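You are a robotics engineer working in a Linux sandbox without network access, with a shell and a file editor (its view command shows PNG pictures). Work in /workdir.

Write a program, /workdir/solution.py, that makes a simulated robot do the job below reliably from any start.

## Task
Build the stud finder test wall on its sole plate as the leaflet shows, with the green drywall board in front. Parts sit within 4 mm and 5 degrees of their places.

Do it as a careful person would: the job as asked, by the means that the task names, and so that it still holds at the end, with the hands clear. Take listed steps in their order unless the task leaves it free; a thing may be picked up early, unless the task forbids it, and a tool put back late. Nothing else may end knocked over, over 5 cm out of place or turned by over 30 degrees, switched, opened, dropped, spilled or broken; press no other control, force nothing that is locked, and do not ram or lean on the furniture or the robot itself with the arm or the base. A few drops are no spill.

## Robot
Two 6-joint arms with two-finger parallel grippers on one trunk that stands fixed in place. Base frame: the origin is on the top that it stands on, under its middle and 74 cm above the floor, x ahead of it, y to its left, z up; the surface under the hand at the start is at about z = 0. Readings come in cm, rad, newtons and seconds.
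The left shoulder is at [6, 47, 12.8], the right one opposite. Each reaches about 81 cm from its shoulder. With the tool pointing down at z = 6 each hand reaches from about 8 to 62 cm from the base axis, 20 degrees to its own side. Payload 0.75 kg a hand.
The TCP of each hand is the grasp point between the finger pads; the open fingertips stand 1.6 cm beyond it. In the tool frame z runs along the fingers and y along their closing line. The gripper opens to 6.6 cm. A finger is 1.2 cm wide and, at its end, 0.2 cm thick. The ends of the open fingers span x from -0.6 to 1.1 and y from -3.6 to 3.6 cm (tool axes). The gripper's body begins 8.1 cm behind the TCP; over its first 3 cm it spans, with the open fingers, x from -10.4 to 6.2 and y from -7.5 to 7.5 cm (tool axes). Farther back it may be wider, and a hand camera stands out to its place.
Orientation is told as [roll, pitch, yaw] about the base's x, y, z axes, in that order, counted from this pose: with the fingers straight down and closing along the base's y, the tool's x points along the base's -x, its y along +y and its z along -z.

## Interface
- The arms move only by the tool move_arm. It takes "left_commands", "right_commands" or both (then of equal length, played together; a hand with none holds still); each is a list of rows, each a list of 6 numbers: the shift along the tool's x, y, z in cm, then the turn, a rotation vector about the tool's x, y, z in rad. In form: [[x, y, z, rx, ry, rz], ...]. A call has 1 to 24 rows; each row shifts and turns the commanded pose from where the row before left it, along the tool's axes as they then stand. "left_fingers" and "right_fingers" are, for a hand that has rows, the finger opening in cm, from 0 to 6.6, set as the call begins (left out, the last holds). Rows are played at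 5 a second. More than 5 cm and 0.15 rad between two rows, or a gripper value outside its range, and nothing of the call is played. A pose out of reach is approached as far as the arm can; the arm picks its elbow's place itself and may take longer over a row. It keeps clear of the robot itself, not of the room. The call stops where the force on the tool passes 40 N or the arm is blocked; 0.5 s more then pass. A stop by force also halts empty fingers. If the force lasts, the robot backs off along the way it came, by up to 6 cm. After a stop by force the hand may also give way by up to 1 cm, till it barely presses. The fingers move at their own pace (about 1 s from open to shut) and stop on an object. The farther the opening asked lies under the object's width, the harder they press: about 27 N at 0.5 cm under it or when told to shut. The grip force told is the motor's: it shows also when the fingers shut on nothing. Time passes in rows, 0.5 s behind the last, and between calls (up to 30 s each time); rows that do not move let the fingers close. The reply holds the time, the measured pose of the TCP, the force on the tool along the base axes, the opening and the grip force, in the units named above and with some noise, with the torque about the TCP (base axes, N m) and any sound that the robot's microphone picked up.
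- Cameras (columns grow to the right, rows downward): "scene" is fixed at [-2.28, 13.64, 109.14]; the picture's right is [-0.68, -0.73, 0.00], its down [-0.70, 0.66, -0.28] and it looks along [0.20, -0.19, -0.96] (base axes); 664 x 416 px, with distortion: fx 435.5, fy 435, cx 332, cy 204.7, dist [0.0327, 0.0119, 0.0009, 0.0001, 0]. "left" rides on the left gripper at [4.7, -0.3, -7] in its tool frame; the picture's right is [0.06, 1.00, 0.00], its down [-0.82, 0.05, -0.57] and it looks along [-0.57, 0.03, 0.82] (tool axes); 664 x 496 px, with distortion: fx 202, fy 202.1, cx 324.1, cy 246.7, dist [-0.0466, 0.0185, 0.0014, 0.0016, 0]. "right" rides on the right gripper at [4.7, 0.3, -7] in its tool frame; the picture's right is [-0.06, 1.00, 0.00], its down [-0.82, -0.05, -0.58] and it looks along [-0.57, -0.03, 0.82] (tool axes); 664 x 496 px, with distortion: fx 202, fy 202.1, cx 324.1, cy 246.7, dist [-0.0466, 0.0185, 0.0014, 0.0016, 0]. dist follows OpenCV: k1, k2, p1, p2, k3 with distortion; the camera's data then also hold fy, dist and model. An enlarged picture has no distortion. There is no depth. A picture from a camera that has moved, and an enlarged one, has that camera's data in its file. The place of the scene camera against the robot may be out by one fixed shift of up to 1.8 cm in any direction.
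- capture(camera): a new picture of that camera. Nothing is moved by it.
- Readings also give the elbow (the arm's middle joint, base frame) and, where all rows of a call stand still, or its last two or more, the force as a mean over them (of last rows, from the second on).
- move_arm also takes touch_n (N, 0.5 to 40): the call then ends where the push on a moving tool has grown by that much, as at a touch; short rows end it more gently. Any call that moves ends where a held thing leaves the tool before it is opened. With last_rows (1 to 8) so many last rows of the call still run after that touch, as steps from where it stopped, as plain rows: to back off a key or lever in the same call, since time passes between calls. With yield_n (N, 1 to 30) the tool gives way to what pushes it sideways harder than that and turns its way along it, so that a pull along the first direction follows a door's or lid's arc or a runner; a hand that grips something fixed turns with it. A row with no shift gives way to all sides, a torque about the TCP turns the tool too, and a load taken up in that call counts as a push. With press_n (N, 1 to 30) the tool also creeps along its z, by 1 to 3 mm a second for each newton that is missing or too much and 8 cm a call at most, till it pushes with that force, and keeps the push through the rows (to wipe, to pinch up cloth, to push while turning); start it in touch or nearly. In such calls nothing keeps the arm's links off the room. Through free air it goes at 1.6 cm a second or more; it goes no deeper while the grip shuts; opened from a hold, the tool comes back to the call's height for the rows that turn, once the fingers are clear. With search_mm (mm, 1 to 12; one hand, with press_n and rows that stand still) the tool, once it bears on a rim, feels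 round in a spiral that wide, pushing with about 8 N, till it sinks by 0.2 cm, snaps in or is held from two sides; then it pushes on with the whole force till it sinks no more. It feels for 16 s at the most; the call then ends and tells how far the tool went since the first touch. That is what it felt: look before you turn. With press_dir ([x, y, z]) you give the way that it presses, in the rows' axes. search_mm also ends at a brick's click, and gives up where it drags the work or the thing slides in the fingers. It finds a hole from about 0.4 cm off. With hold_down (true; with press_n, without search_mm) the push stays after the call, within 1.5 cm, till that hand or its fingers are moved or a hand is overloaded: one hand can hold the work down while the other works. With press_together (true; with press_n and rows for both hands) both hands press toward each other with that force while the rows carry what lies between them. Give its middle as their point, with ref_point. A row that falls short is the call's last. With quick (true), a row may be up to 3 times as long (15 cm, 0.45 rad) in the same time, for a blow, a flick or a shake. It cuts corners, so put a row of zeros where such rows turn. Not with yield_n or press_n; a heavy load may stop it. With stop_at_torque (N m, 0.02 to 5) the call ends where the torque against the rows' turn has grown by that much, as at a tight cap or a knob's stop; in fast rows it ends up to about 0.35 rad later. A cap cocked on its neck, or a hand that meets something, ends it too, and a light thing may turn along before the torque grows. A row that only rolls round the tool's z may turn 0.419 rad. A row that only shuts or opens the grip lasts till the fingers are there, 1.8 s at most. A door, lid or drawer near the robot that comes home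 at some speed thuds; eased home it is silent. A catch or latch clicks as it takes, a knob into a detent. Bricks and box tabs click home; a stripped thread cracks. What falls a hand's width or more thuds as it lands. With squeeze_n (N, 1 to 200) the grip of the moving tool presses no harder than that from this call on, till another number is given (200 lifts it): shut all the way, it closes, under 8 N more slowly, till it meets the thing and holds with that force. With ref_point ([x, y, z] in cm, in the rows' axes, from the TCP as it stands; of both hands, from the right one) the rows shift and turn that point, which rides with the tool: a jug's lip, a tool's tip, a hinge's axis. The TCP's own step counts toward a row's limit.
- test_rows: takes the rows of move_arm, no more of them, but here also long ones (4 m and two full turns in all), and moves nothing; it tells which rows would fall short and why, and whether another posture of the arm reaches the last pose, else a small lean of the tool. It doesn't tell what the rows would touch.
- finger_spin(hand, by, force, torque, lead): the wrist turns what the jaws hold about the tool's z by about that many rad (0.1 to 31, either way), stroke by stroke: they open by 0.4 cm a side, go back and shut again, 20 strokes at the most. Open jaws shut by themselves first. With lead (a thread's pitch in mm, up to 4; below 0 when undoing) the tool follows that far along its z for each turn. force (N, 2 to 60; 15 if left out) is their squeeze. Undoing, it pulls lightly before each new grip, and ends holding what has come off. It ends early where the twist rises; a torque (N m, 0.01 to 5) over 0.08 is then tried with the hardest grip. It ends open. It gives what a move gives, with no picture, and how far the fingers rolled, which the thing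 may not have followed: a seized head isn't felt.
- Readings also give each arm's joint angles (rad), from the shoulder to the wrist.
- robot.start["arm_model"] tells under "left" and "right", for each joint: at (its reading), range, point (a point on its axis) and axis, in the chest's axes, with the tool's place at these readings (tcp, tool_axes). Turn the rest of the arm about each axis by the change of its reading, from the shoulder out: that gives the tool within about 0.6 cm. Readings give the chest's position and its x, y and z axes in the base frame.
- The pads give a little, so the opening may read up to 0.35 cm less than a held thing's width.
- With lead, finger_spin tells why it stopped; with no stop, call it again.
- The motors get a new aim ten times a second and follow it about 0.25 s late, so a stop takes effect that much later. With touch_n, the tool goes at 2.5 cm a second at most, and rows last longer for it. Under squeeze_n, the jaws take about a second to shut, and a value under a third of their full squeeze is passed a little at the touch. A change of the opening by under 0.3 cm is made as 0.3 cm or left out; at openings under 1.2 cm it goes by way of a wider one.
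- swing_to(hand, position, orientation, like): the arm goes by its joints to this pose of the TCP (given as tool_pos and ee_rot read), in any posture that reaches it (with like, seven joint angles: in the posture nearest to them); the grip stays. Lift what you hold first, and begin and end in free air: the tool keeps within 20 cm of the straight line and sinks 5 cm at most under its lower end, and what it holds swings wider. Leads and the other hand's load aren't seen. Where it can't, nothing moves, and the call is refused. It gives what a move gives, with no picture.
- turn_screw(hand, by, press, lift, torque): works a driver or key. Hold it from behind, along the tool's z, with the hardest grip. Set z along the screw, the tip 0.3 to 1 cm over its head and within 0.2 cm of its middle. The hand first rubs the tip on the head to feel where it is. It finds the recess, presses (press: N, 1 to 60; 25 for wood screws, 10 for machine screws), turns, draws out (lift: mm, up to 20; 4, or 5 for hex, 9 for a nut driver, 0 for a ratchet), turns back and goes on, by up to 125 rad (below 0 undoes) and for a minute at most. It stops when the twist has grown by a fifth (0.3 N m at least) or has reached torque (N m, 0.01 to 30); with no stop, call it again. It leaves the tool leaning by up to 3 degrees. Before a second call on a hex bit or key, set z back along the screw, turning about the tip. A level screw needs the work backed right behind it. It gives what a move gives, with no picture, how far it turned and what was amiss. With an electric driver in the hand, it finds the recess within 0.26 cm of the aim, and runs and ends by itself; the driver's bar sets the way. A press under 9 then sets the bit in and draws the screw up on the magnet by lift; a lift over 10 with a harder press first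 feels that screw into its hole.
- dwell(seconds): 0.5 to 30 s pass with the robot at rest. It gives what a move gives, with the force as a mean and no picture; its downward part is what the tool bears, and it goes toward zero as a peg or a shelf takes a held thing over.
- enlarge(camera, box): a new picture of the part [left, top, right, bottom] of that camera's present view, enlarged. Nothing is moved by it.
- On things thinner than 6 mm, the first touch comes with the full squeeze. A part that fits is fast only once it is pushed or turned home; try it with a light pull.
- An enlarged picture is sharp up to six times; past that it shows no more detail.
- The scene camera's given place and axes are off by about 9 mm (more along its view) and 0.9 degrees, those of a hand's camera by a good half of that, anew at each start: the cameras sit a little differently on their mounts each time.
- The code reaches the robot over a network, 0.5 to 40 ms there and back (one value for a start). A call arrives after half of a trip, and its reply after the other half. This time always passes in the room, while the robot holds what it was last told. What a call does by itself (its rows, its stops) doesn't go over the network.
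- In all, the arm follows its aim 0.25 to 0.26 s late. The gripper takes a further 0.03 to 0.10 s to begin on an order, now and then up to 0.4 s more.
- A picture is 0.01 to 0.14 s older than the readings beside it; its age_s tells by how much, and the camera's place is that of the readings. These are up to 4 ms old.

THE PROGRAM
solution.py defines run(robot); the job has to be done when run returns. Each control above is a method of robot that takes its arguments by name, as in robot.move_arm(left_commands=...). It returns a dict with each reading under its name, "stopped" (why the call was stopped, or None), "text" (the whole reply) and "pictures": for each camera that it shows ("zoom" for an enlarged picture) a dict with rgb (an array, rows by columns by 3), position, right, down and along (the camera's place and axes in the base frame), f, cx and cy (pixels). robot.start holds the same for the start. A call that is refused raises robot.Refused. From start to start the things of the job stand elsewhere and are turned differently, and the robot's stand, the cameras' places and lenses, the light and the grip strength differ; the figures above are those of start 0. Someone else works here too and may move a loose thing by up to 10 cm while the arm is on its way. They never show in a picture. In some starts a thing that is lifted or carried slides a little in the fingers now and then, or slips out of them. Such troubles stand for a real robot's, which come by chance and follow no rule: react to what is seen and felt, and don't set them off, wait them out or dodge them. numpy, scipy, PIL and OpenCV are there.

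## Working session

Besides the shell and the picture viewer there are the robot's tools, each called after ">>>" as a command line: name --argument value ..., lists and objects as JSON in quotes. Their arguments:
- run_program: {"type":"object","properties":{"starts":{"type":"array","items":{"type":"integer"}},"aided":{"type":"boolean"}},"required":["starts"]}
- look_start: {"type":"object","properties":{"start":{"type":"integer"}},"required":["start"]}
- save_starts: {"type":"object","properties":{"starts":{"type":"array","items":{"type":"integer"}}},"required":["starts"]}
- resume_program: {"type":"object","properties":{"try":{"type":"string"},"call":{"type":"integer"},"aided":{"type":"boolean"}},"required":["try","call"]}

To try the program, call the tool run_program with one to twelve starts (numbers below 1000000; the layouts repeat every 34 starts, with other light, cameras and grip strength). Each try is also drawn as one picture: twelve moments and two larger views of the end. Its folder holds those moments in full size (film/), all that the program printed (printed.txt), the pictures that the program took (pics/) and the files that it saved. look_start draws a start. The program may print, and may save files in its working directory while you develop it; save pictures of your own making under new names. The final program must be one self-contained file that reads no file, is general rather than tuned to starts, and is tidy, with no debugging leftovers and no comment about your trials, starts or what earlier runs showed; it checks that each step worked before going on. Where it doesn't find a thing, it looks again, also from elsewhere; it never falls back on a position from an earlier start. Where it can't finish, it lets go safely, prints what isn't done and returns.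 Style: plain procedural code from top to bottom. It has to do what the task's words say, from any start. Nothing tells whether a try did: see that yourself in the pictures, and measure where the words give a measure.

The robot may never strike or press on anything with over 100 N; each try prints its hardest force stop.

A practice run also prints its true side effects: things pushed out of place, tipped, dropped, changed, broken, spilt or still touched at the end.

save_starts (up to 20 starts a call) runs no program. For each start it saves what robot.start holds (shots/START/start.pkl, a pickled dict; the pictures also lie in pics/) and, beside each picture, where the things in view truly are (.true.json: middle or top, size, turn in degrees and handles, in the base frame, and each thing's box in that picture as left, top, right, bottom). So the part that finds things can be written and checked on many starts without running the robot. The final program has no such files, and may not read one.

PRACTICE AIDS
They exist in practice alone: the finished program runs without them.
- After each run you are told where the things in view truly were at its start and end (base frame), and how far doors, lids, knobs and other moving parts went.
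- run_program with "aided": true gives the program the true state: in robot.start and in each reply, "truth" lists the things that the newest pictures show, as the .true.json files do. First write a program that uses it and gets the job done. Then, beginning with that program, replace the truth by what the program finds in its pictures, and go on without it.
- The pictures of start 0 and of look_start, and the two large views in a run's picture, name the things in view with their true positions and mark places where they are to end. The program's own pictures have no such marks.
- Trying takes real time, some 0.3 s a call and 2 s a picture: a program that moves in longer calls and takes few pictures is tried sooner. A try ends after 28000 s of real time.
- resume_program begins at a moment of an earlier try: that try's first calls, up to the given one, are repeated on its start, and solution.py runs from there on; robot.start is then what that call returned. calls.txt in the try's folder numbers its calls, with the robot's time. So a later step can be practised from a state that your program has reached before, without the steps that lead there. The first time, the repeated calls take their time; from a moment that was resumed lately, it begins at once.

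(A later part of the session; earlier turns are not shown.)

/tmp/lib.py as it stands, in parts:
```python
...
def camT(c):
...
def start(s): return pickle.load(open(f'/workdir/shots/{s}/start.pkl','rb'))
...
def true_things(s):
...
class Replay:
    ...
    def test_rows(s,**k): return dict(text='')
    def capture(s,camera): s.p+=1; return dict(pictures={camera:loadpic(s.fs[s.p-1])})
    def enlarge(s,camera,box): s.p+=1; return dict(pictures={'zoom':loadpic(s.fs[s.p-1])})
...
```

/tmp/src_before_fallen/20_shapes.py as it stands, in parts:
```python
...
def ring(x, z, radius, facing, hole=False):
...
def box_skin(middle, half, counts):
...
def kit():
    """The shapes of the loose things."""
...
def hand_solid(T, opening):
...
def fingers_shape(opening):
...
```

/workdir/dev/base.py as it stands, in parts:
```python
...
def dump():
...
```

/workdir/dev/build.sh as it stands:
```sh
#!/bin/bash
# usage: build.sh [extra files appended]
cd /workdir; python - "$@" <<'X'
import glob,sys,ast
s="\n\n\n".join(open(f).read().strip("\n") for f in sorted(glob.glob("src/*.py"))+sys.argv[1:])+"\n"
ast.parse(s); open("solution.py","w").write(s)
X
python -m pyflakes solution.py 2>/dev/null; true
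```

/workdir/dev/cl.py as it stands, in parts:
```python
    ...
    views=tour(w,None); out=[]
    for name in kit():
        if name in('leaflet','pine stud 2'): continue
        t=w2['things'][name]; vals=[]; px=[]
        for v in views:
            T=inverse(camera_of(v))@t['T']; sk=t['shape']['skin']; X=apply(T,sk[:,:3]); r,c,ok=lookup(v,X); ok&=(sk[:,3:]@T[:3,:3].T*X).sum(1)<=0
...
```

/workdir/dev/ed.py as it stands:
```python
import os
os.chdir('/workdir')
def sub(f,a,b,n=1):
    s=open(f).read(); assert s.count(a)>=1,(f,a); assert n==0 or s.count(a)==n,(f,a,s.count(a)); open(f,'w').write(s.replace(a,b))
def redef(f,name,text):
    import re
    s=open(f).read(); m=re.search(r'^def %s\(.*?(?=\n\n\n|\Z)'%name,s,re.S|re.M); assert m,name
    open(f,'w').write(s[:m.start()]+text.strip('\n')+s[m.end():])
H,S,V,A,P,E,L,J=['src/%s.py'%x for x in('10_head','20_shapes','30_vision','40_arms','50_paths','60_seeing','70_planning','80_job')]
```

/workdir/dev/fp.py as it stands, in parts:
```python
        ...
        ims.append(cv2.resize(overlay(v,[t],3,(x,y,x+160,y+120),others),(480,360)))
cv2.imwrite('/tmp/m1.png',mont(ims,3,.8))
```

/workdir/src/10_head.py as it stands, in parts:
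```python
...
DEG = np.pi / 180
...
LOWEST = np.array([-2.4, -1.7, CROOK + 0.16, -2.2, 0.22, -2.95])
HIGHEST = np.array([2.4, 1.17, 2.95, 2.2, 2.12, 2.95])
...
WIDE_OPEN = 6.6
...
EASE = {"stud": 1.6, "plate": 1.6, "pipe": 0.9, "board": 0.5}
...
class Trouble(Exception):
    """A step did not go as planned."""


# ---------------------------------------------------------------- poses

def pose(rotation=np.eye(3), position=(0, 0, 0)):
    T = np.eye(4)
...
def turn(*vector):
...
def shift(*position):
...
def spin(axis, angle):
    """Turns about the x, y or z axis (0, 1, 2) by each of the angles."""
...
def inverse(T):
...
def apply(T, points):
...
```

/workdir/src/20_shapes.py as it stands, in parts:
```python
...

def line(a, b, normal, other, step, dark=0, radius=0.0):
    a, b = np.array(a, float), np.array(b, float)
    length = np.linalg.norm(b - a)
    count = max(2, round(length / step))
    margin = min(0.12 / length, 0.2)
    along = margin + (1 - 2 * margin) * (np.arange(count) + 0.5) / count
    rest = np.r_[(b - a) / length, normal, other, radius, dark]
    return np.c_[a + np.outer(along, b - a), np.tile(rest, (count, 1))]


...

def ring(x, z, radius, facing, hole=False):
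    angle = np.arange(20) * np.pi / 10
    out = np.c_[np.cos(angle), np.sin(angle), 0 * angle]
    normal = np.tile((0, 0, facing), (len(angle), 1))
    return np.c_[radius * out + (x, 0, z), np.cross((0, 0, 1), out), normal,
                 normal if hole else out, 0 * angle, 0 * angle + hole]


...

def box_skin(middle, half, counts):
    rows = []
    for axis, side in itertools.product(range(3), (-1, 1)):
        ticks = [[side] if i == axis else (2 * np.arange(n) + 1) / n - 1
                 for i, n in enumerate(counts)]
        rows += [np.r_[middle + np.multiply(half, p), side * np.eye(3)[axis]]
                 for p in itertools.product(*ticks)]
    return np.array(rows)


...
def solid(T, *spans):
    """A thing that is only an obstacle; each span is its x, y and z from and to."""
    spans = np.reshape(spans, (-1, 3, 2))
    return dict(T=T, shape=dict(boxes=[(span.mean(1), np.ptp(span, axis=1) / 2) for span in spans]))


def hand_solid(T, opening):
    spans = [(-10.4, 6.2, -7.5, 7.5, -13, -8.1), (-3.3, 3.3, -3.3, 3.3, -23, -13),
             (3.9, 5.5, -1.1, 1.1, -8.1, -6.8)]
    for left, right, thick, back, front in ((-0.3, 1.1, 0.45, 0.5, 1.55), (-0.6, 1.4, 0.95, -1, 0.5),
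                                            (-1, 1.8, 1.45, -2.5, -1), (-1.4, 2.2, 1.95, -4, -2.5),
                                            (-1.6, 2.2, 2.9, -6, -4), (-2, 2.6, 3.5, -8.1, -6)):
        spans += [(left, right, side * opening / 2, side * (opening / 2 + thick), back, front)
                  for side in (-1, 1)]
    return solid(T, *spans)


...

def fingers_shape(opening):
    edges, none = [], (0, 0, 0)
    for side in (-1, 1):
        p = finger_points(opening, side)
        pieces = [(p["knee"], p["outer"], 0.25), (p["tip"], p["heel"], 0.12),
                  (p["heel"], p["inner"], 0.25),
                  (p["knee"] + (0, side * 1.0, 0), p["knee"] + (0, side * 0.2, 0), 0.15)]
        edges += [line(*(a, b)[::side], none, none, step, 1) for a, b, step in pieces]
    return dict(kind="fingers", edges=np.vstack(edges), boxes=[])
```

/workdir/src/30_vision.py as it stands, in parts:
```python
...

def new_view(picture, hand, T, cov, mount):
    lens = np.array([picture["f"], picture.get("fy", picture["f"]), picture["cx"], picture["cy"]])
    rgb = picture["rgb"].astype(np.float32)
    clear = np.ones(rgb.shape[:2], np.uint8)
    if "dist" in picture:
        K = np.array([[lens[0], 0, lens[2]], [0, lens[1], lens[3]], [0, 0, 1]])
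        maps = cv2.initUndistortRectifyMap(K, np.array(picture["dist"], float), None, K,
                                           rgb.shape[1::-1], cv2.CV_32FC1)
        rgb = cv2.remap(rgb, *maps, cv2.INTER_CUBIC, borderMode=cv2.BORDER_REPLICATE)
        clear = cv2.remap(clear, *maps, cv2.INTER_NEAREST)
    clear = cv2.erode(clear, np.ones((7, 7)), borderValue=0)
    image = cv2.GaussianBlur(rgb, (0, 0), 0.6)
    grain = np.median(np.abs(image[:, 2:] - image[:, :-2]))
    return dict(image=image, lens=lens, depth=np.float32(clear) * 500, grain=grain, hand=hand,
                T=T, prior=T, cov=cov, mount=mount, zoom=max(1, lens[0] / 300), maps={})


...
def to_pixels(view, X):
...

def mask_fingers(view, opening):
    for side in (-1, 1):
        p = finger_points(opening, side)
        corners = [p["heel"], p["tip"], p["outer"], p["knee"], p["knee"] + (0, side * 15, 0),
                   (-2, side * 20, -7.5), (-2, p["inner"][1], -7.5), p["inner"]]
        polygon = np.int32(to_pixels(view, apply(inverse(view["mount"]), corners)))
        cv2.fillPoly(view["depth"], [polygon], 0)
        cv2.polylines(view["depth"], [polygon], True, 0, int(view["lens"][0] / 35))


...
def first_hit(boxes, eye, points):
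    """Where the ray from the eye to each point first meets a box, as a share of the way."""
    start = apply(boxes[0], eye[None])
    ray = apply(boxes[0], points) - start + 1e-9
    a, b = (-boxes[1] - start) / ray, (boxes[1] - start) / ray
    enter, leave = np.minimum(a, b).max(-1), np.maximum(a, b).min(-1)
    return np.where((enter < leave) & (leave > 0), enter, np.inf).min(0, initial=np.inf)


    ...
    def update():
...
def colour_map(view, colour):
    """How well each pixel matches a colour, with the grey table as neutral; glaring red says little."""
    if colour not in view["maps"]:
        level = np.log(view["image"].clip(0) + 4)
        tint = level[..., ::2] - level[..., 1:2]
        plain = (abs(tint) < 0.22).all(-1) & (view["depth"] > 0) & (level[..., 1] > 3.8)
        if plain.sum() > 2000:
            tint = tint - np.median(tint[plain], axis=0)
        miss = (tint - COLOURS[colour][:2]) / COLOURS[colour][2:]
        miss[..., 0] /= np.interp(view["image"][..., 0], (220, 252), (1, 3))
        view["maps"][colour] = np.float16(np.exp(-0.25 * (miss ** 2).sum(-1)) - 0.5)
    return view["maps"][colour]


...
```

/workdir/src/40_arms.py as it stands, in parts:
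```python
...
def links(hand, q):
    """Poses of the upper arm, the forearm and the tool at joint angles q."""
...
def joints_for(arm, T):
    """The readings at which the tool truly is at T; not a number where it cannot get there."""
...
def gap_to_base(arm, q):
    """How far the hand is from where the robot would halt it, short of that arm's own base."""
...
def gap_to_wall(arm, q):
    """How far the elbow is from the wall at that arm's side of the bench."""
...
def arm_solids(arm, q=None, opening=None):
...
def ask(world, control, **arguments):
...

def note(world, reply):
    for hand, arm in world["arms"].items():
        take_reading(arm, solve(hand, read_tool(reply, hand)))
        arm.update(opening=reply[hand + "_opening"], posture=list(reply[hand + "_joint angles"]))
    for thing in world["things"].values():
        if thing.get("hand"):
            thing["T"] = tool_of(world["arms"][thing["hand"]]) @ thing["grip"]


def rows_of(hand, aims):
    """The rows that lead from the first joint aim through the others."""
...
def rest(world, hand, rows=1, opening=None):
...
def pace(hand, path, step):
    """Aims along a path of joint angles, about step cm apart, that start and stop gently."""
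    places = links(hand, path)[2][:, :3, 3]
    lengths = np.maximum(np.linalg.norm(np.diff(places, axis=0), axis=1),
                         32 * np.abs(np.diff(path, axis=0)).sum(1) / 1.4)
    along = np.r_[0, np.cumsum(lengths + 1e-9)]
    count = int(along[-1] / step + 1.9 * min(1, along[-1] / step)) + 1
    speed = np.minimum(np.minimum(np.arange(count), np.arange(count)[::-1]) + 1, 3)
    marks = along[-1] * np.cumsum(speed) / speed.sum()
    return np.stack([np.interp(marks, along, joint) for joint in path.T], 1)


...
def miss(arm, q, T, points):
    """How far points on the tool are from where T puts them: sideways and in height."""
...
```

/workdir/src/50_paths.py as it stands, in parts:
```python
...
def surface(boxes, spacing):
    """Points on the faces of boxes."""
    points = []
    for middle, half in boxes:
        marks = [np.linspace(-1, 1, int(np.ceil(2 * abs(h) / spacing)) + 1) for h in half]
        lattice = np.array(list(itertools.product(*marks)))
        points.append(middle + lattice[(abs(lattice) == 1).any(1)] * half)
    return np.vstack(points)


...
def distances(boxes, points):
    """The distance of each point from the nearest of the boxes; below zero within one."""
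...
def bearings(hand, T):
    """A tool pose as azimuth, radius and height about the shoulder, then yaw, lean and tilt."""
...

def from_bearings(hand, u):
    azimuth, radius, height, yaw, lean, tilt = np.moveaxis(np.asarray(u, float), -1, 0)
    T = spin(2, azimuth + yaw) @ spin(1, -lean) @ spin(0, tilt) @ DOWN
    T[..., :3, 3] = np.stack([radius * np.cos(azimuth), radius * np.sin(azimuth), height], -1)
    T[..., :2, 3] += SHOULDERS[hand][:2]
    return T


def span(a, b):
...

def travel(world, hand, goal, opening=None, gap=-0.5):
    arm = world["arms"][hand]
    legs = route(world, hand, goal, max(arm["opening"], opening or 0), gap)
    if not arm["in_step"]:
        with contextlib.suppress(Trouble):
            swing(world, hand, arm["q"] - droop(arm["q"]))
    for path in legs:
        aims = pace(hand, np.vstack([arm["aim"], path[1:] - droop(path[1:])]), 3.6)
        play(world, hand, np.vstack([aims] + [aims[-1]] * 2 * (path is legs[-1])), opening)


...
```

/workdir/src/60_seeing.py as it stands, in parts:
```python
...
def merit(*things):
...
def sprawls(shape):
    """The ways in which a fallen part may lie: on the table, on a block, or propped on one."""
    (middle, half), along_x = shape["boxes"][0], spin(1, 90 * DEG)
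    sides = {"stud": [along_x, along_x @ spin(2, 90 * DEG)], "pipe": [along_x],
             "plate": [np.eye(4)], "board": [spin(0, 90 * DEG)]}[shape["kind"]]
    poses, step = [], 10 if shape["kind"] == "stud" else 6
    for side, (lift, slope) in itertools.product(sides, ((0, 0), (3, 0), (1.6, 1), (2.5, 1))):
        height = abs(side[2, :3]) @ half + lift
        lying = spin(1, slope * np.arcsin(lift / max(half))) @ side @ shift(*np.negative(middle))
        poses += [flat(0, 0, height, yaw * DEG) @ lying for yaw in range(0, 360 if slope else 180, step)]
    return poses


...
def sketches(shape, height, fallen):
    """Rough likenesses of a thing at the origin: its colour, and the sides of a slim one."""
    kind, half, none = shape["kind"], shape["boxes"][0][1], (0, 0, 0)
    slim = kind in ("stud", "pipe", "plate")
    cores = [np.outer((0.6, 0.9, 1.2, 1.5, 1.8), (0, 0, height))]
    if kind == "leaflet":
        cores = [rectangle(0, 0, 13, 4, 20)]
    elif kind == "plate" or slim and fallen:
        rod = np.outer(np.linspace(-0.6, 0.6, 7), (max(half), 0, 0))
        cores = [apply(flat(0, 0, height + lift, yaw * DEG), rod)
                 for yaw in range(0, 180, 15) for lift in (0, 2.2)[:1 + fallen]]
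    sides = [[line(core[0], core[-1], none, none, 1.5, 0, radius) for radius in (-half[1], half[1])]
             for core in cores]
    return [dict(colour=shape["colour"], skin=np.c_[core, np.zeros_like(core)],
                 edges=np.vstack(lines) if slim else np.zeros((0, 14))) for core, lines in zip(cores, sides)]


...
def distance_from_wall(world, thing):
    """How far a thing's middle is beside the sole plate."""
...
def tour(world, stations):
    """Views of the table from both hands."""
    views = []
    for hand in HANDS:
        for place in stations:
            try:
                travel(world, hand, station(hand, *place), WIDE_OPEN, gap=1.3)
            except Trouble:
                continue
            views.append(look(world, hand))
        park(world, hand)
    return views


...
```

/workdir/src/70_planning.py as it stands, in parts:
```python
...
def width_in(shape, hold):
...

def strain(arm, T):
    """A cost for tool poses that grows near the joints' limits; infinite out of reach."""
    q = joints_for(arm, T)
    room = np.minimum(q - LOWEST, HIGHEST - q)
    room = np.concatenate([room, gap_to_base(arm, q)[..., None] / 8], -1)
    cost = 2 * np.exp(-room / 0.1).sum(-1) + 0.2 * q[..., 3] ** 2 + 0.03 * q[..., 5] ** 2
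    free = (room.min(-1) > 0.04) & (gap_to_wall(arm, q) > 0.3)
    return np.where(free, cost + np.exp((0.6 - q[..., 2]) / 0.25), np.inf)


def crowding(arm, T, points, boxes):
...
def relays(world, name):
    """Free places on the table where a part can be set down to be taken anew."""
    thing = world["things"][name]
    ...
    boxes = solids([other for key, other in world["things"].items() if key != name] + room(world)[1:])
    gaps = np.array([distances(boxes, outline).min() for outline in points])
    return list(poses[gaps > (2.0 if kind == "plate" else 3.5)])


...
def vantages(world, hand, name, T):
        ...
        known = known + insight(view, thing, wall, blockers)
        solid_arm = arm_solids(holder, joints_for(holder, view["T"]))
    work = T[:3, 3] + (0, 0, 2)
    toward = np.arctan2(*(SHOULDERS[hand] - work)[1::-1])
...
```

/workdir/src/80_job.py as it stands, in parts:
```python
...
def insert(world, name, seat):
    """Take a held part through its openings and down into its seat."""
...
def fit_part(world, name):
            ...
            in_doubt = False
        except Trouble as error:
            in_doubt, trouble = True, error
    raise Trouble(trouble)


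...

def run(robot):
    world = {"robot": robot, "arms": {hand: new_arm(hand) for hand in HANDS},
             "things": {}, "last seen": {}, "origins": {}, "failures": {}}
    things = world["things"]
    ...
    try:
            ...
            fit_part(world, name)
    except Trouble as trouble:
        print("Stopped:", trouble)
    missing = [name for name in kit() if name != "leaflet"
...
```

```bash
cd /workdir && python dev/sm.py 023 | cut -c1-700
```

```text
023_start35 STOCK10 | 36:p2 l36 d1 ok | 84:p1 l0 d1 ok | 128:steel l20 d1 ok | 187:top l20 d1 ok | 231:copper r28 d2 d2 ok | 316:white r20 d1 d2 ok | 378:blue r10 d1 d1 ok | 470:plywood r10 d1 ok | 520:drywall r0 d1 ok <565 END t=1448>
023_start37 STOCK10 | 37:p1 l36 d3 ok | 104:p2 l0 d4 ok | 168:steel l20 d1 ok | 214:top l20 d1 ok | 266:copper r28 d3 d2 ok | 392:white r20 d1 d1 ok | 460:blue r10 d2 d1 ok | 527:plywood r10 d5 ok | 588:drywall r0 d8 ok <648 END t=1584>
023_start42 STOCK10 | 37:p1 l36 d6 ok | 93:p2 l0 d1 ok | 144:steel l20 d1 ok | 187:top l10 d1 ok | 229:copper r28 d1 d2 ok | 335:white r20 d4 d1 ok | 414:blue r10 d1 d1 ok | 469:plywood r10 d1 ok | 519:drywall r0 d1 ok <562 END t=1423>
023_start46 STOCK10 | 54:p1 l0 d1 ok | 103:p2 l0 d1 ok | 146:steel l0 d1 ok | 191:top l12 d1 ok | 236:copper l28 d1 d1 ok | 326:white l36 d1 d1 ok | 422:blue r44 d5 d1 ok | 536:plywood r36 d1 ok | 600:drywall r36 d1 ok <646 END t=1553>
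023_start65 STOCK10 | 36:p2 l36 d1 ok | 85:p1 l0 d1 ok | 128:steel l20 d1 ok | 180:top l20 <191 STOPPED move_arm stopped in row 18 (left hand): the held thing left th> !191 play:the top plate slipped out of the fingers! STOCK7 | 221:top l10 d1 ok | 266:copper r28 d1 d1 ok | 348:white r20 d1 d1 ok | 428:blue r10 d2 d1 ok | 500:plywood r10 d1 ok | 551:drywall r0 d1 ok <595 END t=1528>
023_start67 STOCK10 | 35:p2 r28 d1 ok | 86:p1 l20 d1 ok | 131:steel l0 relay | 162:steel r10 d1 ok | 213:top r28 d1 ok | 266:copper r20 d1 d1 ok | 347:white r10 d1 d1 ok | 418:blue r10 d1 d1 ok | 481:plywood r0 d1 ok | 532:drywall r0 d1 ok <577 END t=1476>
```

View /workdir/runs/023_start46/film.png

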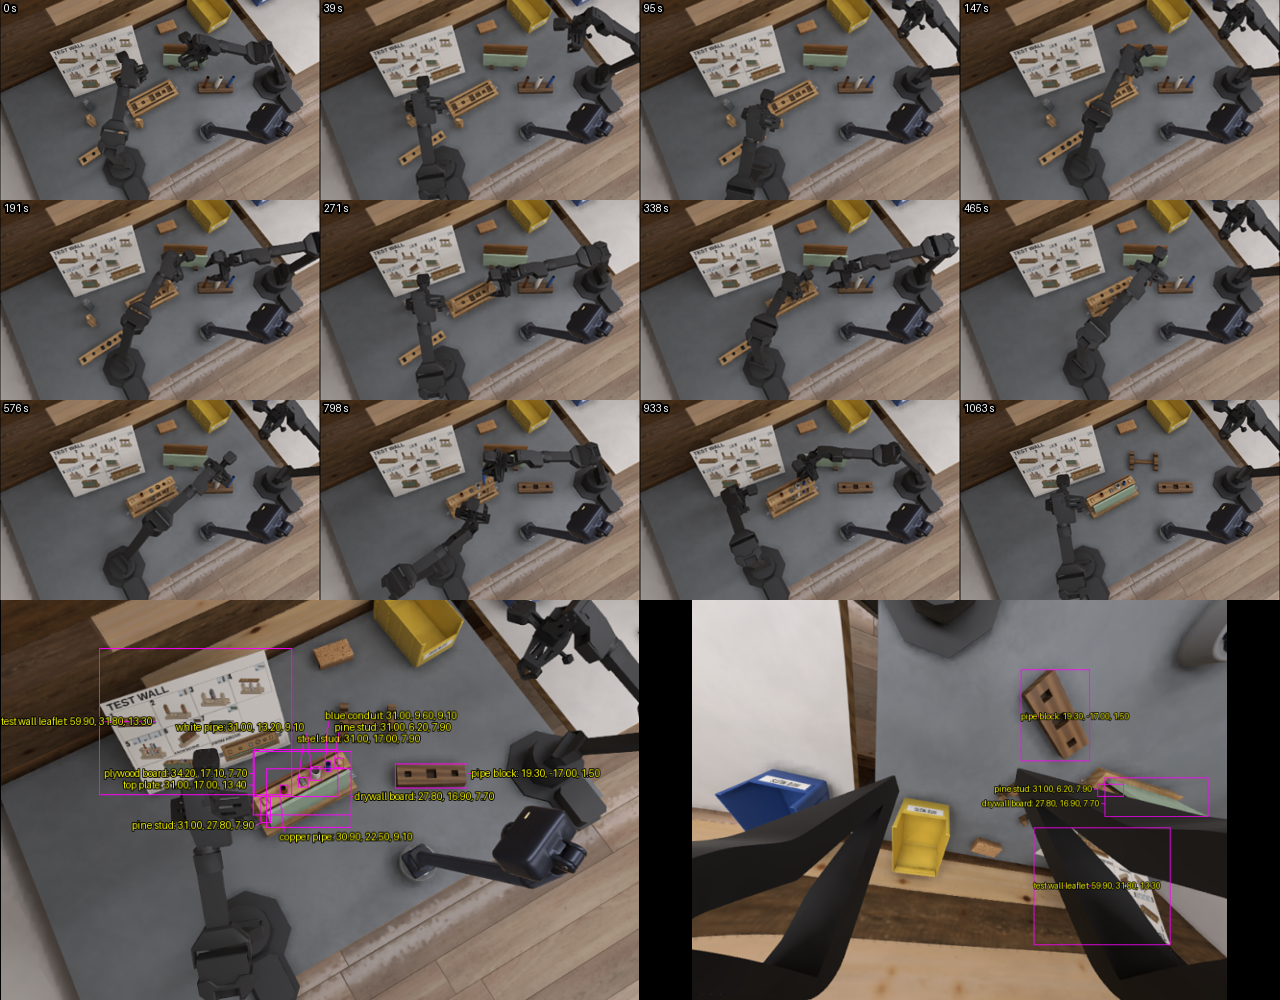

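```bash
cd /workdir && cp -r src bak/src_023 && dev/build.sh && cat > dev/lint.py <<'X'
import ast,re,collections,builtins
s=open('/workdir/solution.py').read(); t=ast.parse(s)
loads=collections.Counter(n.id for n in ast.walk(t) if isinstance(n,ast.Name) and isinstance(n.ctx,ast.Load))
top=set()
for n in t.body:
    names=[n.name] if isinstance(n,(ast.FunctionDef,ast.ClassDef)) else [x.id for g in getattr(n,'targets',[]) for x in ast.walk(g) if isinstance(x,ast.Name)] + [(a.asname or a.name) for a in getattr(n,'names',[])]
    for k in names:
        if k in top: print('twice',k)
        top.add(k)
        if not loads[k] and k!='run': print('unused',k)
for f in t.body:
    if not isinstance(f,ast.FunctionDef): continue
    st={n.id for n in ast.walk(f) if isinstance(n,ast.Name) and isinstance(n.ctx,ast.Store)}|{n.arg for n in ast.walk(f) if isinstance(n,ast.arg)}|{n.name for n in ast.walk(f) if isinstance(n,(ast.FunctionDef,ast.ExceptHandler)) and n is not f and n.name}
    ld={n.id for n in ast.walk(f) if isinstance(n,ast.Name) and isinstance(n.ctx,ast.Load)}
    if st-ld-{'_'}: print(f.name,'unused locals',st-ld-{'_'})
    if ld-st-top-set(dir(builtins)): print(f.name,'undefined',ld-st-top-set(dir(builtins)))
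    if st&top: print(f.name,'shadows',st&top)
print('nodoc',[f.name for f in t.body if isinstance(f,ast.FunctionDef) and not ast.get_docstring(f) and f.end_lineno-f.lineno>4])
L=s.split('\n'); print(len(L),'lines; >100:',sum(len(l)>100 for l in L),'>110:',sum(len(l)>110 for l in L))
for i,l in enumerate(L):
    if len(l)>108: print(i+1,len(l),l.strip())
X
python dev/lint.py
```

```text
line shadows {'rest'}
box_skin shadows {'ticks'}
solid shadows {'span'}
first_hit shadows {'enter'}
colour_map shadows {'miss'}
pace shadows {'places'}
sprawls shadows {'lift'}
sketches shadows {'lift'}
strain shadows {'room'}
relays shadows {'outline'}
nodoc ['line', 'ring', 'box_skin', 'sole_shape', 'stud_shape', 'plate_shape', 'pipe_shape', 'board_shape', 'leaflet_shape', 'hand_solid', 'fingers_shape', 'new_view', 'mask_fingers', 'note', 'from_bearings', 'travel', 'run']
1979 lines; >100: 69 >110: 9
766 111 aims = np.vstack([np.linspace(a, b, int(size.max()) + 2)[1:] for a, b, size in zip(aims, aims[1:], sizes)])
770 110 reply = ask(world, "move_arm", **{hand + "_commands": rows_of(hand, [arm["aim"], *batch])}, **fingers)
777 122 if thing.get("hand") == hand and (arm["opening"] < thing["width"] - 0.45 or "left the tool" in reply["text"]):
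1199 109 edges=np.vstack(lines) if slim else np.zeros((0, 14))) for core, lines in zip(cores, sides)]
1230 113 likeness = [scores(views, sketch, spots, 4, floor=-0.15) for sketch in sketches(kit()[name], height, fallen)]
1254 109 guesses = [T @ best_guess(views, shape, cov, lambda moves: T @ moves) for T in [best["T"]] + guesses]
1328 112 last.update({name: things.pop(name) for name in kit() if name in things and not things[name].get("seated")})
1375 114 return min(WIDE_OPEN, width + (2.6 if distance_from_wall(world, thing) > 0 else EASE[thing["shape"]["kind"]]))
1417 109 errors = np.array([untwist(inverse(seat @ middle) @ thing["T"] @ middle) for seat in seats(world, name)])
1433 109 return pose(turn(*np.cross(up, (0, 0, np.pi / 2))), (0, 0, abs(up) @ half)) @ shift(*np.negative(middle))
1440 114 turned = [spin(2, yaw * DEG) for yaw in {"stud": range(0, 180, 30), "plate": range(0, 360, 20)}.get(kind, ())]
1486 114 barred = [j for j in (0, spot) if not all(within_reach(world, hand, T @ hold) for T in reaches[:, j])]
1662 116 if merit(trial[1][name]) > merit(wall[name]) + margin and merit(*trial[1].values()) > merit(*wall.values()):
1910 114 rest(world, hand, 5, max(world["arms"][hand]["opening"], width_in(things[name]["shape"], hold) + 0.9))
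```

```bash
cd /workdir && python - <<'X'
import json
d=json.load(open('shots/3/pics/000_scene.true.json')); print(d.keys()); print([ (t['name'],list(t.keys())) for t in d['things']][:2]); print({k:v for k,v in d.items() if k!='things'})
X
cd dev && cat > tmp_a.py <<'X'
from lib import *
tiles=[]
C=np.array([(-21, 3.75, 26.5),(21, 3.75, 26.5),(21,-9.65,0),(-21, -9.65, 0)])
for s in range(34):
    tt=true_things(s)
    if 'leaflet' not in tt: continue
    best=None
    for cam in ('scene','left','right'):
        p=start(s)['pictures'][cam]; v=new_view(p,'x',camT(p),None,np.eye(4))
        X=apply(inverse(camT(p)),apply(tt['leaflet']['T'],C)); px=to_pixels(v,X); h,w=v['depth'].shape
        if (X[:,2]>3).all() and (px>-5).all() and (px<(w+5,h+5)).all():
            a=cv2.contourArea(np.float32(px))
            if best is None or a>best[0]: best=(a,px,v)
    if best is None: continue
    Hm=cv2.getPerspectiveTransform(np.float32(best[1]),np.float32([(0,0),(320,0),(320,226),(0,226)]))
    im=cv2.warpPerspective(best[2]['image'].clip(0,255).astype(np.uint8),Hm,(320,226),flags=cv2.INTER_CUBIC)[:,:,::-1].copy()
    cv2.putText(im,str(s),(280,20),0,.6,(0,0,255),2); tiles.append(im)
print(len(tiles)); tiles=tiles[:20]
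while len(tiles)%4: tiles.append(tiles[0]*0)
cv2.imwrite('/tmp/m1.png',np.vstack([np.hstack(tiles[i:i+4]) for i in range(0,len(tiles),4)]))
X
python tmp_a.py
```

```text
dict_keys(['time_s', 'things'])
[('pine stud', ['name', 'centre', 'size', 'yaw', 'tilt', 'foot_top_z', 'box']), ('steel stud', ['name', 'centre', 'size', 'yaw', 'tilt', 'foot_top_z', 'box'])]
{'time_s': 0.0}
24
```

View /tmp/m1.png

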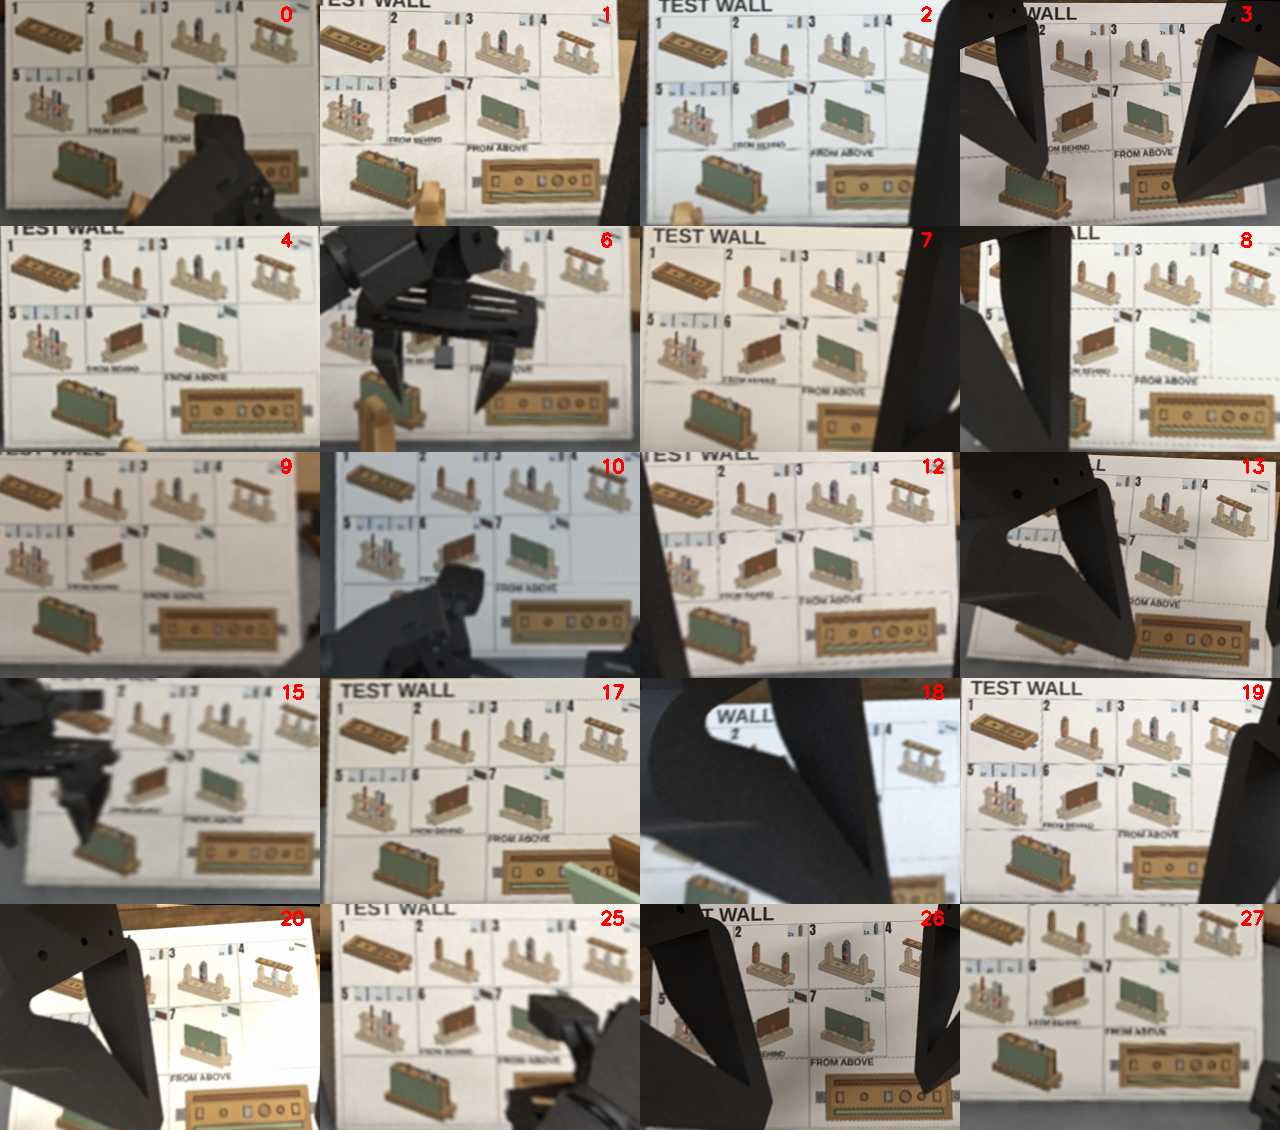

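```bash
cd /workdir && python - <<'X'
import sys; sys.path.insert(0,'dev')
from ed import *
# shadowed names and docstrings
sub(S,'''dark=0, radius=0.0):
''','''dark=0, radius=0.0):
    """Samples of a straight edge from a to b, between faces with these two normals."""
''')
sub(S,"    rest = np.r_[(b - a)","    shared = np.r_[(b - a)"); sub(S,"np.tile(rest, (count, 1))","np.tile(shared, (count, 1))")
sub(S,'''def ring(x, z, radius, facing, hole=False):
''','''def ring(x, z, radius, facing, hole=False):
    """Samples of a level circle on a face that looks up (1) or down (-1)."""
''')
sub(S,'''def box_skin(middle, half, counts):
''','''def box_skin(middle, half, counts):
    """Points with normals on the faces of a box, so many along each of its axes."""
''')
sub(S,'''        ticks = [[side] if i == axis''','''        marks = [[side] if i == axis'''); sub(S,"itertools.product(*ticks)","itertools.product(*marks)")
sub(S,"(span.mean(1), np.ptp(span, axis=1) / 2) for span in spans","(box.mean(1), np.ptp(box, axis=1) / 2) for box in spans")
sub(S,'''def hand_solid(T, opening):
''','''def hand_solid(T, opening):
    """The gripper's body, the wrist, the camera and the two tapering fingers."""
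''')
sub(S,'''def fingers_shape(opening):
''','''def fingers_shape(opening):
    """The outline of the fingers as the hand's own camera sees it."""
''')
sub(V,'''    enter, leave = np.minimum(a, b).max(-1), np.maximum(a, b).min(-1)
    return np.where((enter < leave) & (leave > 0), enter, np.inf)''','''    near, far = np.minimum(a, b).max(-1), np.maximum(a, b).min(-1)
    return np.where((near < far) & (far > 0), near, np.inf)''')
sub(V,"        miss = (tint","        off = (tint"); sub(V,"        miss[..., 0] /=","        off[..., 0] /="); sub(V,"(miss ** 2).sum(-1)","(off ** 2).sum(-1)")
sub(V,'''def mask_fingers(view, opening):
''','''def mask_fingers(view, opening):
    """Mark the pixels that the hand's own fingers cover."""
''')
sub(V,'''def new_view(picture, hand, T, cov, mount):
''','''def new_view(picture, hand, T, cov, mount):
    """The view of a picture; its "depth" tells how far each pixel's line of sight is clear."""
''')
sub(A,"    places = links(hand, path)[2][:, :3, 3]","    points = links(hand, path)[2][:, :3, 3]"); sub(A,"np.diff(places, axis=0)","np.diff(points, axis=0)")
sub(A,'''def note(world, reply):
''','''def note(world, reply):
    """Take in the readings of a reply; held parts move with their hands."""
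''')
sub(A,'''    aims = np.vstack([np.linspace(a, b, int(size.max()) + 2)[1:] for a, b, size in zip(aims, aims[1:], sizes)])
''','''    aims = np.vstack([np.linspace(a, b, int(size.max()) + 2)[1:]
                      for a, b, size in zip(aims, aims[1:], sizes)])
''')
sub(A,'''        reply = ask(world, "move_arm", **{hand + "_commands": rows_of(hand, [arm["aim"], *batch])}, **fingers)
''','''        rows = rows_of(hand, [arm["aim"], *batch])
        reply = ask(world, "move_arm", **{hand + "_commands": rows}, **fingers)
''')
sub(A,'''            if thing.get("hand") == hand and (arm["opening"] < thing["width"] - 0.45 or "left the tool" in reply["text"]):
''','''            if thing.get("hand") == hand and (arm["opening"] < thing["width"] - 0.45
                                              or "left the tool" in reply["text"]):
''')
sub(P,'''def from_bearings(hand, u):
''','''def from_bearings(hand, u):
    """The tool poses that have these bearings."""
''')
sub(P,'''def travel(world, hand, goal, opening=None, gap=-0.5):
''','''def travel(world, hand, goal, opening=None, gap=-0.5):
    """Take the tool to a goal by a way that keeps clear of everything known."""
''')
sub(E,"for side, (lift, slope) in","for side, (prop, slope) in"); sub(E,"@ half + lift\n","@ half + prop\n"); sub(E,"np.arcsin(lift / max(half))","np.arcsin(prop / max(half))")
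sub(E,"height + lift, yaw * DEG), rod)","height + prop, yaw * DEG), rod)"); sub(E,"for lift in (0, 2.2)","for prop in (0, 2.2)")
sub(E,'''    last.update({name: things.pop(name) for name in kit() if name in things and not things[name].get("seated")})
''','''    for name in kit():
        if name in things and not things[name].get("seated"):
            last[name] = things.pop(name)
''')
redef(L,'strain','''
def strain(arm, T):
    """A cost for tool poses that grows near the joints' limits; infinite out of reach."""
    q = joints_for(arm, T)
    spare = np.minimum(q - LOWEST, HIGHEST - q)
    spare = np.concatenate([spare, gap_to_base(arm, q)[..., None] / 8], -1)
    cost = 2 * np.exp(-spare / 0.1).sum(-1) + 0.2 * q[..., 3] ** 2 + 0.03 * q[..., 5] ** 2
    free = (spare.min(-1) > 0.04) & (gap_to_wall(arm, q) > 0.3)
    return np.where(free, cost + np.exp((0.6 - q[..., 2]) / 0.25), np.inf)
''')
sub(L,'''    return min(WIDE_OPEN, width + (2.6 if distance_from_wall(world, thing) > 0 else EASE[thing["shape"]["kind"]]))
''','''    ease = 2.6 if distance_from_wall(world, thing) > 0 else EASE[thing["shape"]["kind"]]
    return min(WIDE_OPEN, width + ease)
''')
sub(L,'''    turned = [spin(2, yaw * DEG) for yaw in {"stud": range(0, 180, 30), "plate": range(0, 360, 20)}.get(kind, ())]
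''','''    yaws = {"stud": range(0, 180, 30), "plate": range(0, 360, 20)}.get(kind, ())
    turned = [spin(2, yaw * DEG) for yaw in yaws]
''')
sub(L,"distances(boxes, outline).min() for outline in points","distances(boxes, footprint).min() for footprint in points")
sub(L,'''        solid_arm = arm_solids(holder, joints_for(holder, view["T"]))
''','''        q = joints_for(holder, view["T"])
        solid_arm = arm_solids(holder, None if np.isnan(q).any() else q)
''')
sub(L,'''    return pose(turn(*np.cross(up, (0, 0, np.pi / 2))), (0, 0, abs(up) @ half)) @ shift(*np.negative(middle))
''','''    lying = pose(turn(*np.cross(up, (0, 0, np.pi / 2))), (0, 0, abs(up) @ half))
    return lying @ shift(*np.negative(middle))
''')
sub(J,'''        if merit(trial[1][name]) > merit(wall[name]) + margin and merit(*trial[1].values()) > merit(*wall.values()):
''','''        if (merit(trial[1][name]) > merit(wall[name]) + margin
                and merit(*trial[1].values()) > merit(*wall.values())):
''')
sub(J,'''            rest(world, hand, 5, max(world["arms"][hand]["opening"], width_in(things[name]["shape"], hold) + 0.9))
''','''            loose = width_in(things[name]["shape"], hold) + 0.9
            rest(world, hand, 5, max(world["arms"][hand]["opening"], loose))
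''')
sub(J,'''    except Trouble:
        world["failures"]''','''    except MISHAPS:
        world["failures"]''')
sub(J,'''        except Trouble as error:
            in_doubt, trouble = True, error
    raise Trouble(trouble)''','''        except MISHAPS as error:
            print(f"Looking again: {error}")
            in_doubt, trouble = True, error
    raise Trouble(trouble)''')
sub(J,'''    except Trouble as trouble:
        print("Stopped:", trouble)''','''    except MISHAPS as trouble:
        print(f"Stopped: {trouble}")''')
sub(J,'''def run(robot):
''','''def run(robot):
    """Find the kit, fit its parts one after another, and tell what is not in place."""
''')
sub(H,'''    """A step did not go as planned."""
''','''    """A step did not go as planned."""


# A ValueError comes from a fit or a plan that has nothing to work on.
MISHAPS = (Trouble, ValueError)
''')
X
cat > dev/wrap.py <<'X'
import glob,ast,tokenize,io
LIM=100
def wrap(src):
    L=src.split('\n'); toks=list(tokenize.generate_tokens(io.StringIO(src).readline)); stack=[]; cands={}
    for i,t in enumerate(toks):
        if t.type==tokenize.OP and t.string in '([{': stack.append(t.end)
        elif t.type==tokenize.OP and t.string in ')]}': stack.pop()
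        elif stack and i and toks[i-1].end[0]==t.start[0]:
            if t.string in('for','if','and','or','else'): cands.setdefault(t.start[0],[]).append((t.start[1],len(stack)-(.6 if t.string in('for','if') else .2),stack[-1][1]))
            elif t.string==',' and toks[i+1].type not in(tokenize.NL,): cands.setdefault(t.start[0],[]).append((t.end[1]+1,len(stack),stack[-1][1]))
    for n in sorted(cands,reverse=True):
        l=L[n-1]
        if len(l)<=LIM: continue
        nxt=L[n]; 
        ok=[c for c in cands[n] if c[0]<=LIM+1 and c[2]+len(l)-c[0]<=LIM and c[0]-c[2]>8 and not (l[:c[0]].rstrip().endswith(',') and ' for ' in l[c[2]:c[0]] and ' in ' not in l[c[2]:c[0]].split(' for ')[-1])]
        if not ok: continue
        c=min(ok,key=lambda c:(c[1],-c[0]))
        L[n-1:n]=[l[:c[0]].rstrip(),' '*c[2]+l[c[0]:]]
    return '\n'.join(L)
for f in sorted(glob.glob('/workdir/src/*.py')):
    s=open(f).read(); w=wrap(s); assert ast.dump(ast.parse(s))==ast.dump(ast.parse(w)); open(f,'w').write(w)
X
cp -r src /tmp/src_prewrap && python dev/wrap.py && diff -r /tmp/src_prewrap src | grep '^>' | cut -c3- ; echo ------; grep -n '.\{101,\}' src/*.py
```

```text
            "copper pipe": pipe_shape("copper", 0.8, 0.68),
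            "blue conduit": pipe_shape("blue", 0.8, 0.62),
    for left, right, thick, back, front in ((-0.3, 1.1, 0.45, 0.5, 1.55),
                                            (-0.6, 1.4, 0.95, -1, 0.5),
                    J[:, 6 * slot:6 * slot + 6] += np.c_[g, np.cross(apply(inverse(frame), points),
                                                                     g)]
    spread = np.r_[1.8, 1.8, 0.3, np.array([0.3, 0.3, 2.0, 0.8, 0.8, 1.0, 3.0, 2.5, 2.5]) * DEG,
                   SLACK,
    return np.stack([waist, upper - CROOK, fore - upper + CROOK,
                     np.arctan2(W[..., 1, 2], W[..., 0, 2]),
                     np.arccos(W[..., 2, 2].clip(-1, 1)), np.arctan2(W[..., 2, 1], -W[..., 2, 0])],
                    -1)
    return np.stack([none, 0.15 + 0.78 * upper + 0.63 * fore, 0.6 * fore, none, none, none],
                    -1) * DEG
    corners = [(x, y, -9.5) for x, wide in ((3, 7.5), (-3, 7.5), (6.2, 2), (-5, 0))
               for y in (-wide, wide)]
    reply = ask(world, "swing_to", hand=hand, position=T[:3, 3].tolist(),
                orientation=angles.tolist(),
        return np.r_[(apply(tool, points) - apply(T, points)).ravel(),
                     2 * untwist(inverse(T) @ tool)[3:]]
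    slopes = np.array([error(arm["q"] + 1e-4 * joint) - error(arm["q"])
                       for joint in smooth]).T / 1e-4
        allowed, off = np.array([sideways, height]) * (1 + attempt / tries), miss(arm, arm["q"], T,
                                                                                  points)
        if off.max() < 1.2 and askew < 1.2 * DEG and (miss(arm, q, T,
                                                           points) < 0.6 * allowed).all():
    away = np.linalg.norm(np.maximum(abs(apply(boxes[0], middle[None])) - boxes[1], 0),
                          axis=-1)[:, 0]
        needed = np.minimum(margin, (end_gaps - 0.25 + 0.07 * margin * span(u[:, None],
                                                                            ends)).min(1))
        return path if all(clearance(arm, path[i], points, boxes) >= needed[i]
                           for i in order) else None
    sole = world["things"]["sole plate"] = dict(shape=sole_shape(),
                                                T=flat(*mean[:3, 3], yaw_of(mean)))
        poses += [flat(0, 0, height, yaw * DEG) @ lying
                  for yaw in range(0, 360 if slope else 180, step)]
                 edges=np.vstack(lines) if slim else np.zeros((0, 14)))
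            for core, lines in zip(cores, sides)]
    free = distances(solids([other for other in others if "kind" in other["shape"]]),
                     core).min() > 0.2
    spots = spots[distances(solids(others),
                            spots[:, :3, 3] + (0, 0, height + 0.5 + 3 * fallen)) > 0.3]
    likeness = [scores(views, sketch, spots, 4, floor=-0.15)
                for sketch in sketches(kit()[name], height, fallen)]
    spots = likely_spots(views, name, apply(turned[0], shape["boxes"][0][0])[2], around, fallen,
                         others)
        turns = [pivot @ spin(2, yaw * DEG) @ inverse(pivot) @ poses[best]
                 for yaw in (-6, -2, 0, 2, 6)]
        trials.append(trial_at(views, shape, near[scores(views, shape, near, 1.5).argmax()],
                               others))
        guesses = [T @ best_guess(views, shape, cov, lambda moves: T @ moves)
                   for T in [best["T"]] + guesses]
    return (abs(apply(inverse(sole["T"]),
                      middle_of(thing))) - sole["shape"]["boxes"][0][1])[:2].max()
        fit([dict(view) for view in views], {name: thing}, {name: spread}, (4, 3, 2),
            things.values())
    goals = joints_for(arm, np.array([T, from_bearings(hand, bearings(hand, T) - (0, 0.8, 0, 0, 0,
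                                                                                  0))]))
    errors = np.array([untwist(inverse(seat @ middle) @ thing["T"] @ middle)
                       for seat in seats(world, name)])
    hole = apply(inverse(seat) @ world["things"]["top plate"]["T"],
                 (world["places"][name][0], 0, 1.8))
    boxes = solids([other for key, other in world["things"].items()
                    if key != name] + room(world)[1:])
            barred = [j for j in (0, spot)
                      if not all(within_reach(world, hand, T @ hold) for T in reaches[:, j])]
            if distances(solids([dict(thing, T=inverse(hold))]),
                         points[points[:, 2] < -4.1]).min() < 0.7:
    costs = strain(arm, poses) / 2 + np.linalg.norm(poses[:, :3, 3] - tool_of(arm)[:3, 3],
                                                    axis=1) / 150
    levers = np.array([np.c_[np.eye(3), np.cross(np.eye(3), p).T][:2]
                       for p in foot_of(thing["shape"])])
        cov = np.linalg.inv(known + insight(dict(view, T=poses[i]), thing, wall,
                                            blockers + solid_arm))
        costs[i] += np.log(np.trace(levers @ cov @ np.swapaxes(levers, 1, 2), axis1=1,
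                                    axis2=2).max()) - 9
        edges = edges_in_view(view, thing,
                              [other for other in wall if other is not thing] + blockers)[0]
        rows.append(np.c_[apply(thing["T"], edges[:, :3]), directions.reshape(-1, 9),
                          edges[:, 12:]])
        return slid[sum(scores([view], shape, slid, 1.2 * view["zoom"], 999)
                        for view in views).argmax()]
    aligned = [align(view, [wall[key] for key in wall if key != name], blockers + [part])
               for view in views]
        bare = [behind(view, blockers + [wall[key] for key in wall if key != name])
                for view in views]
        trial = refit(views, wall, name, other_pose(bare, wall[name], spread, width), spread,
                      blockers)
    thing["T"] = near[np.argmax(scores([behind(view, others)], thing["shape"], near,
                                       2.5) - 0.03 * away)]
        settle(world, hand, raised(things[name]["T"] @ hold, top + 2.4 - pad), 0.3, 1.0, tries=2,
               step=2.5)
    thing.update(hand=hand, hold=hold, grip=inverse(tool_of(arm)) @ thing["T"],
                 width=arm["opening"])
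    carry(world, name,
          seat @ shift(0, np.sign(world["places"][name][1]) * 2.0, GATES[kind][0] + 2.5))
    pines = sorted(("pine stud 1", "pine stud 2"),
                   key=lambda name: distance_from_wall(world, things[name]))
    far = -np.sign(apply(inverse(things["sole plate"]["T"]),
                         middle_of(things[pines[1]]))[0]) * STUD_X
------
src/30_vision.py:242:    """How well each pixel matches a colour, with the grey table as neutral; glaring red says little."""
src/30_vision.py:256:    """How well the views agree with the shape at each of the poses; no view counts below the floor."""
src/30_vision.py:278:    """The move, within a covariance, after which the views best show a shape; place gives its poses."""
src/40_arms.py:245:    """Joints that lower points on the tool by the shoulder alone, which strays least from its line."""
src/60_seeing.py:298:    """Search for a thing: first around where it was last, and also lying down if it may have fallen."""
src/70_planning.py:199:    """How much a view would tell about a thing's pose against the wall, as an inverse covariance."""
src/80_job.py:39:    """An enlarged view of a part and of what is around its foot; afresh, of all the sole plate too."""
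src/80_job.py:190:    """Take a held part over the other things, see if it has shifted in the fingers, and lower it to T."""
src/80_job.py:252:    """Hover a held part where a nod of the shoulder will bring it to T; say how far it had to go."""
src/80_job.py:375:    """Each part's place on the sole plate, in the leaflet's order; the far pine stud comes first."""
```

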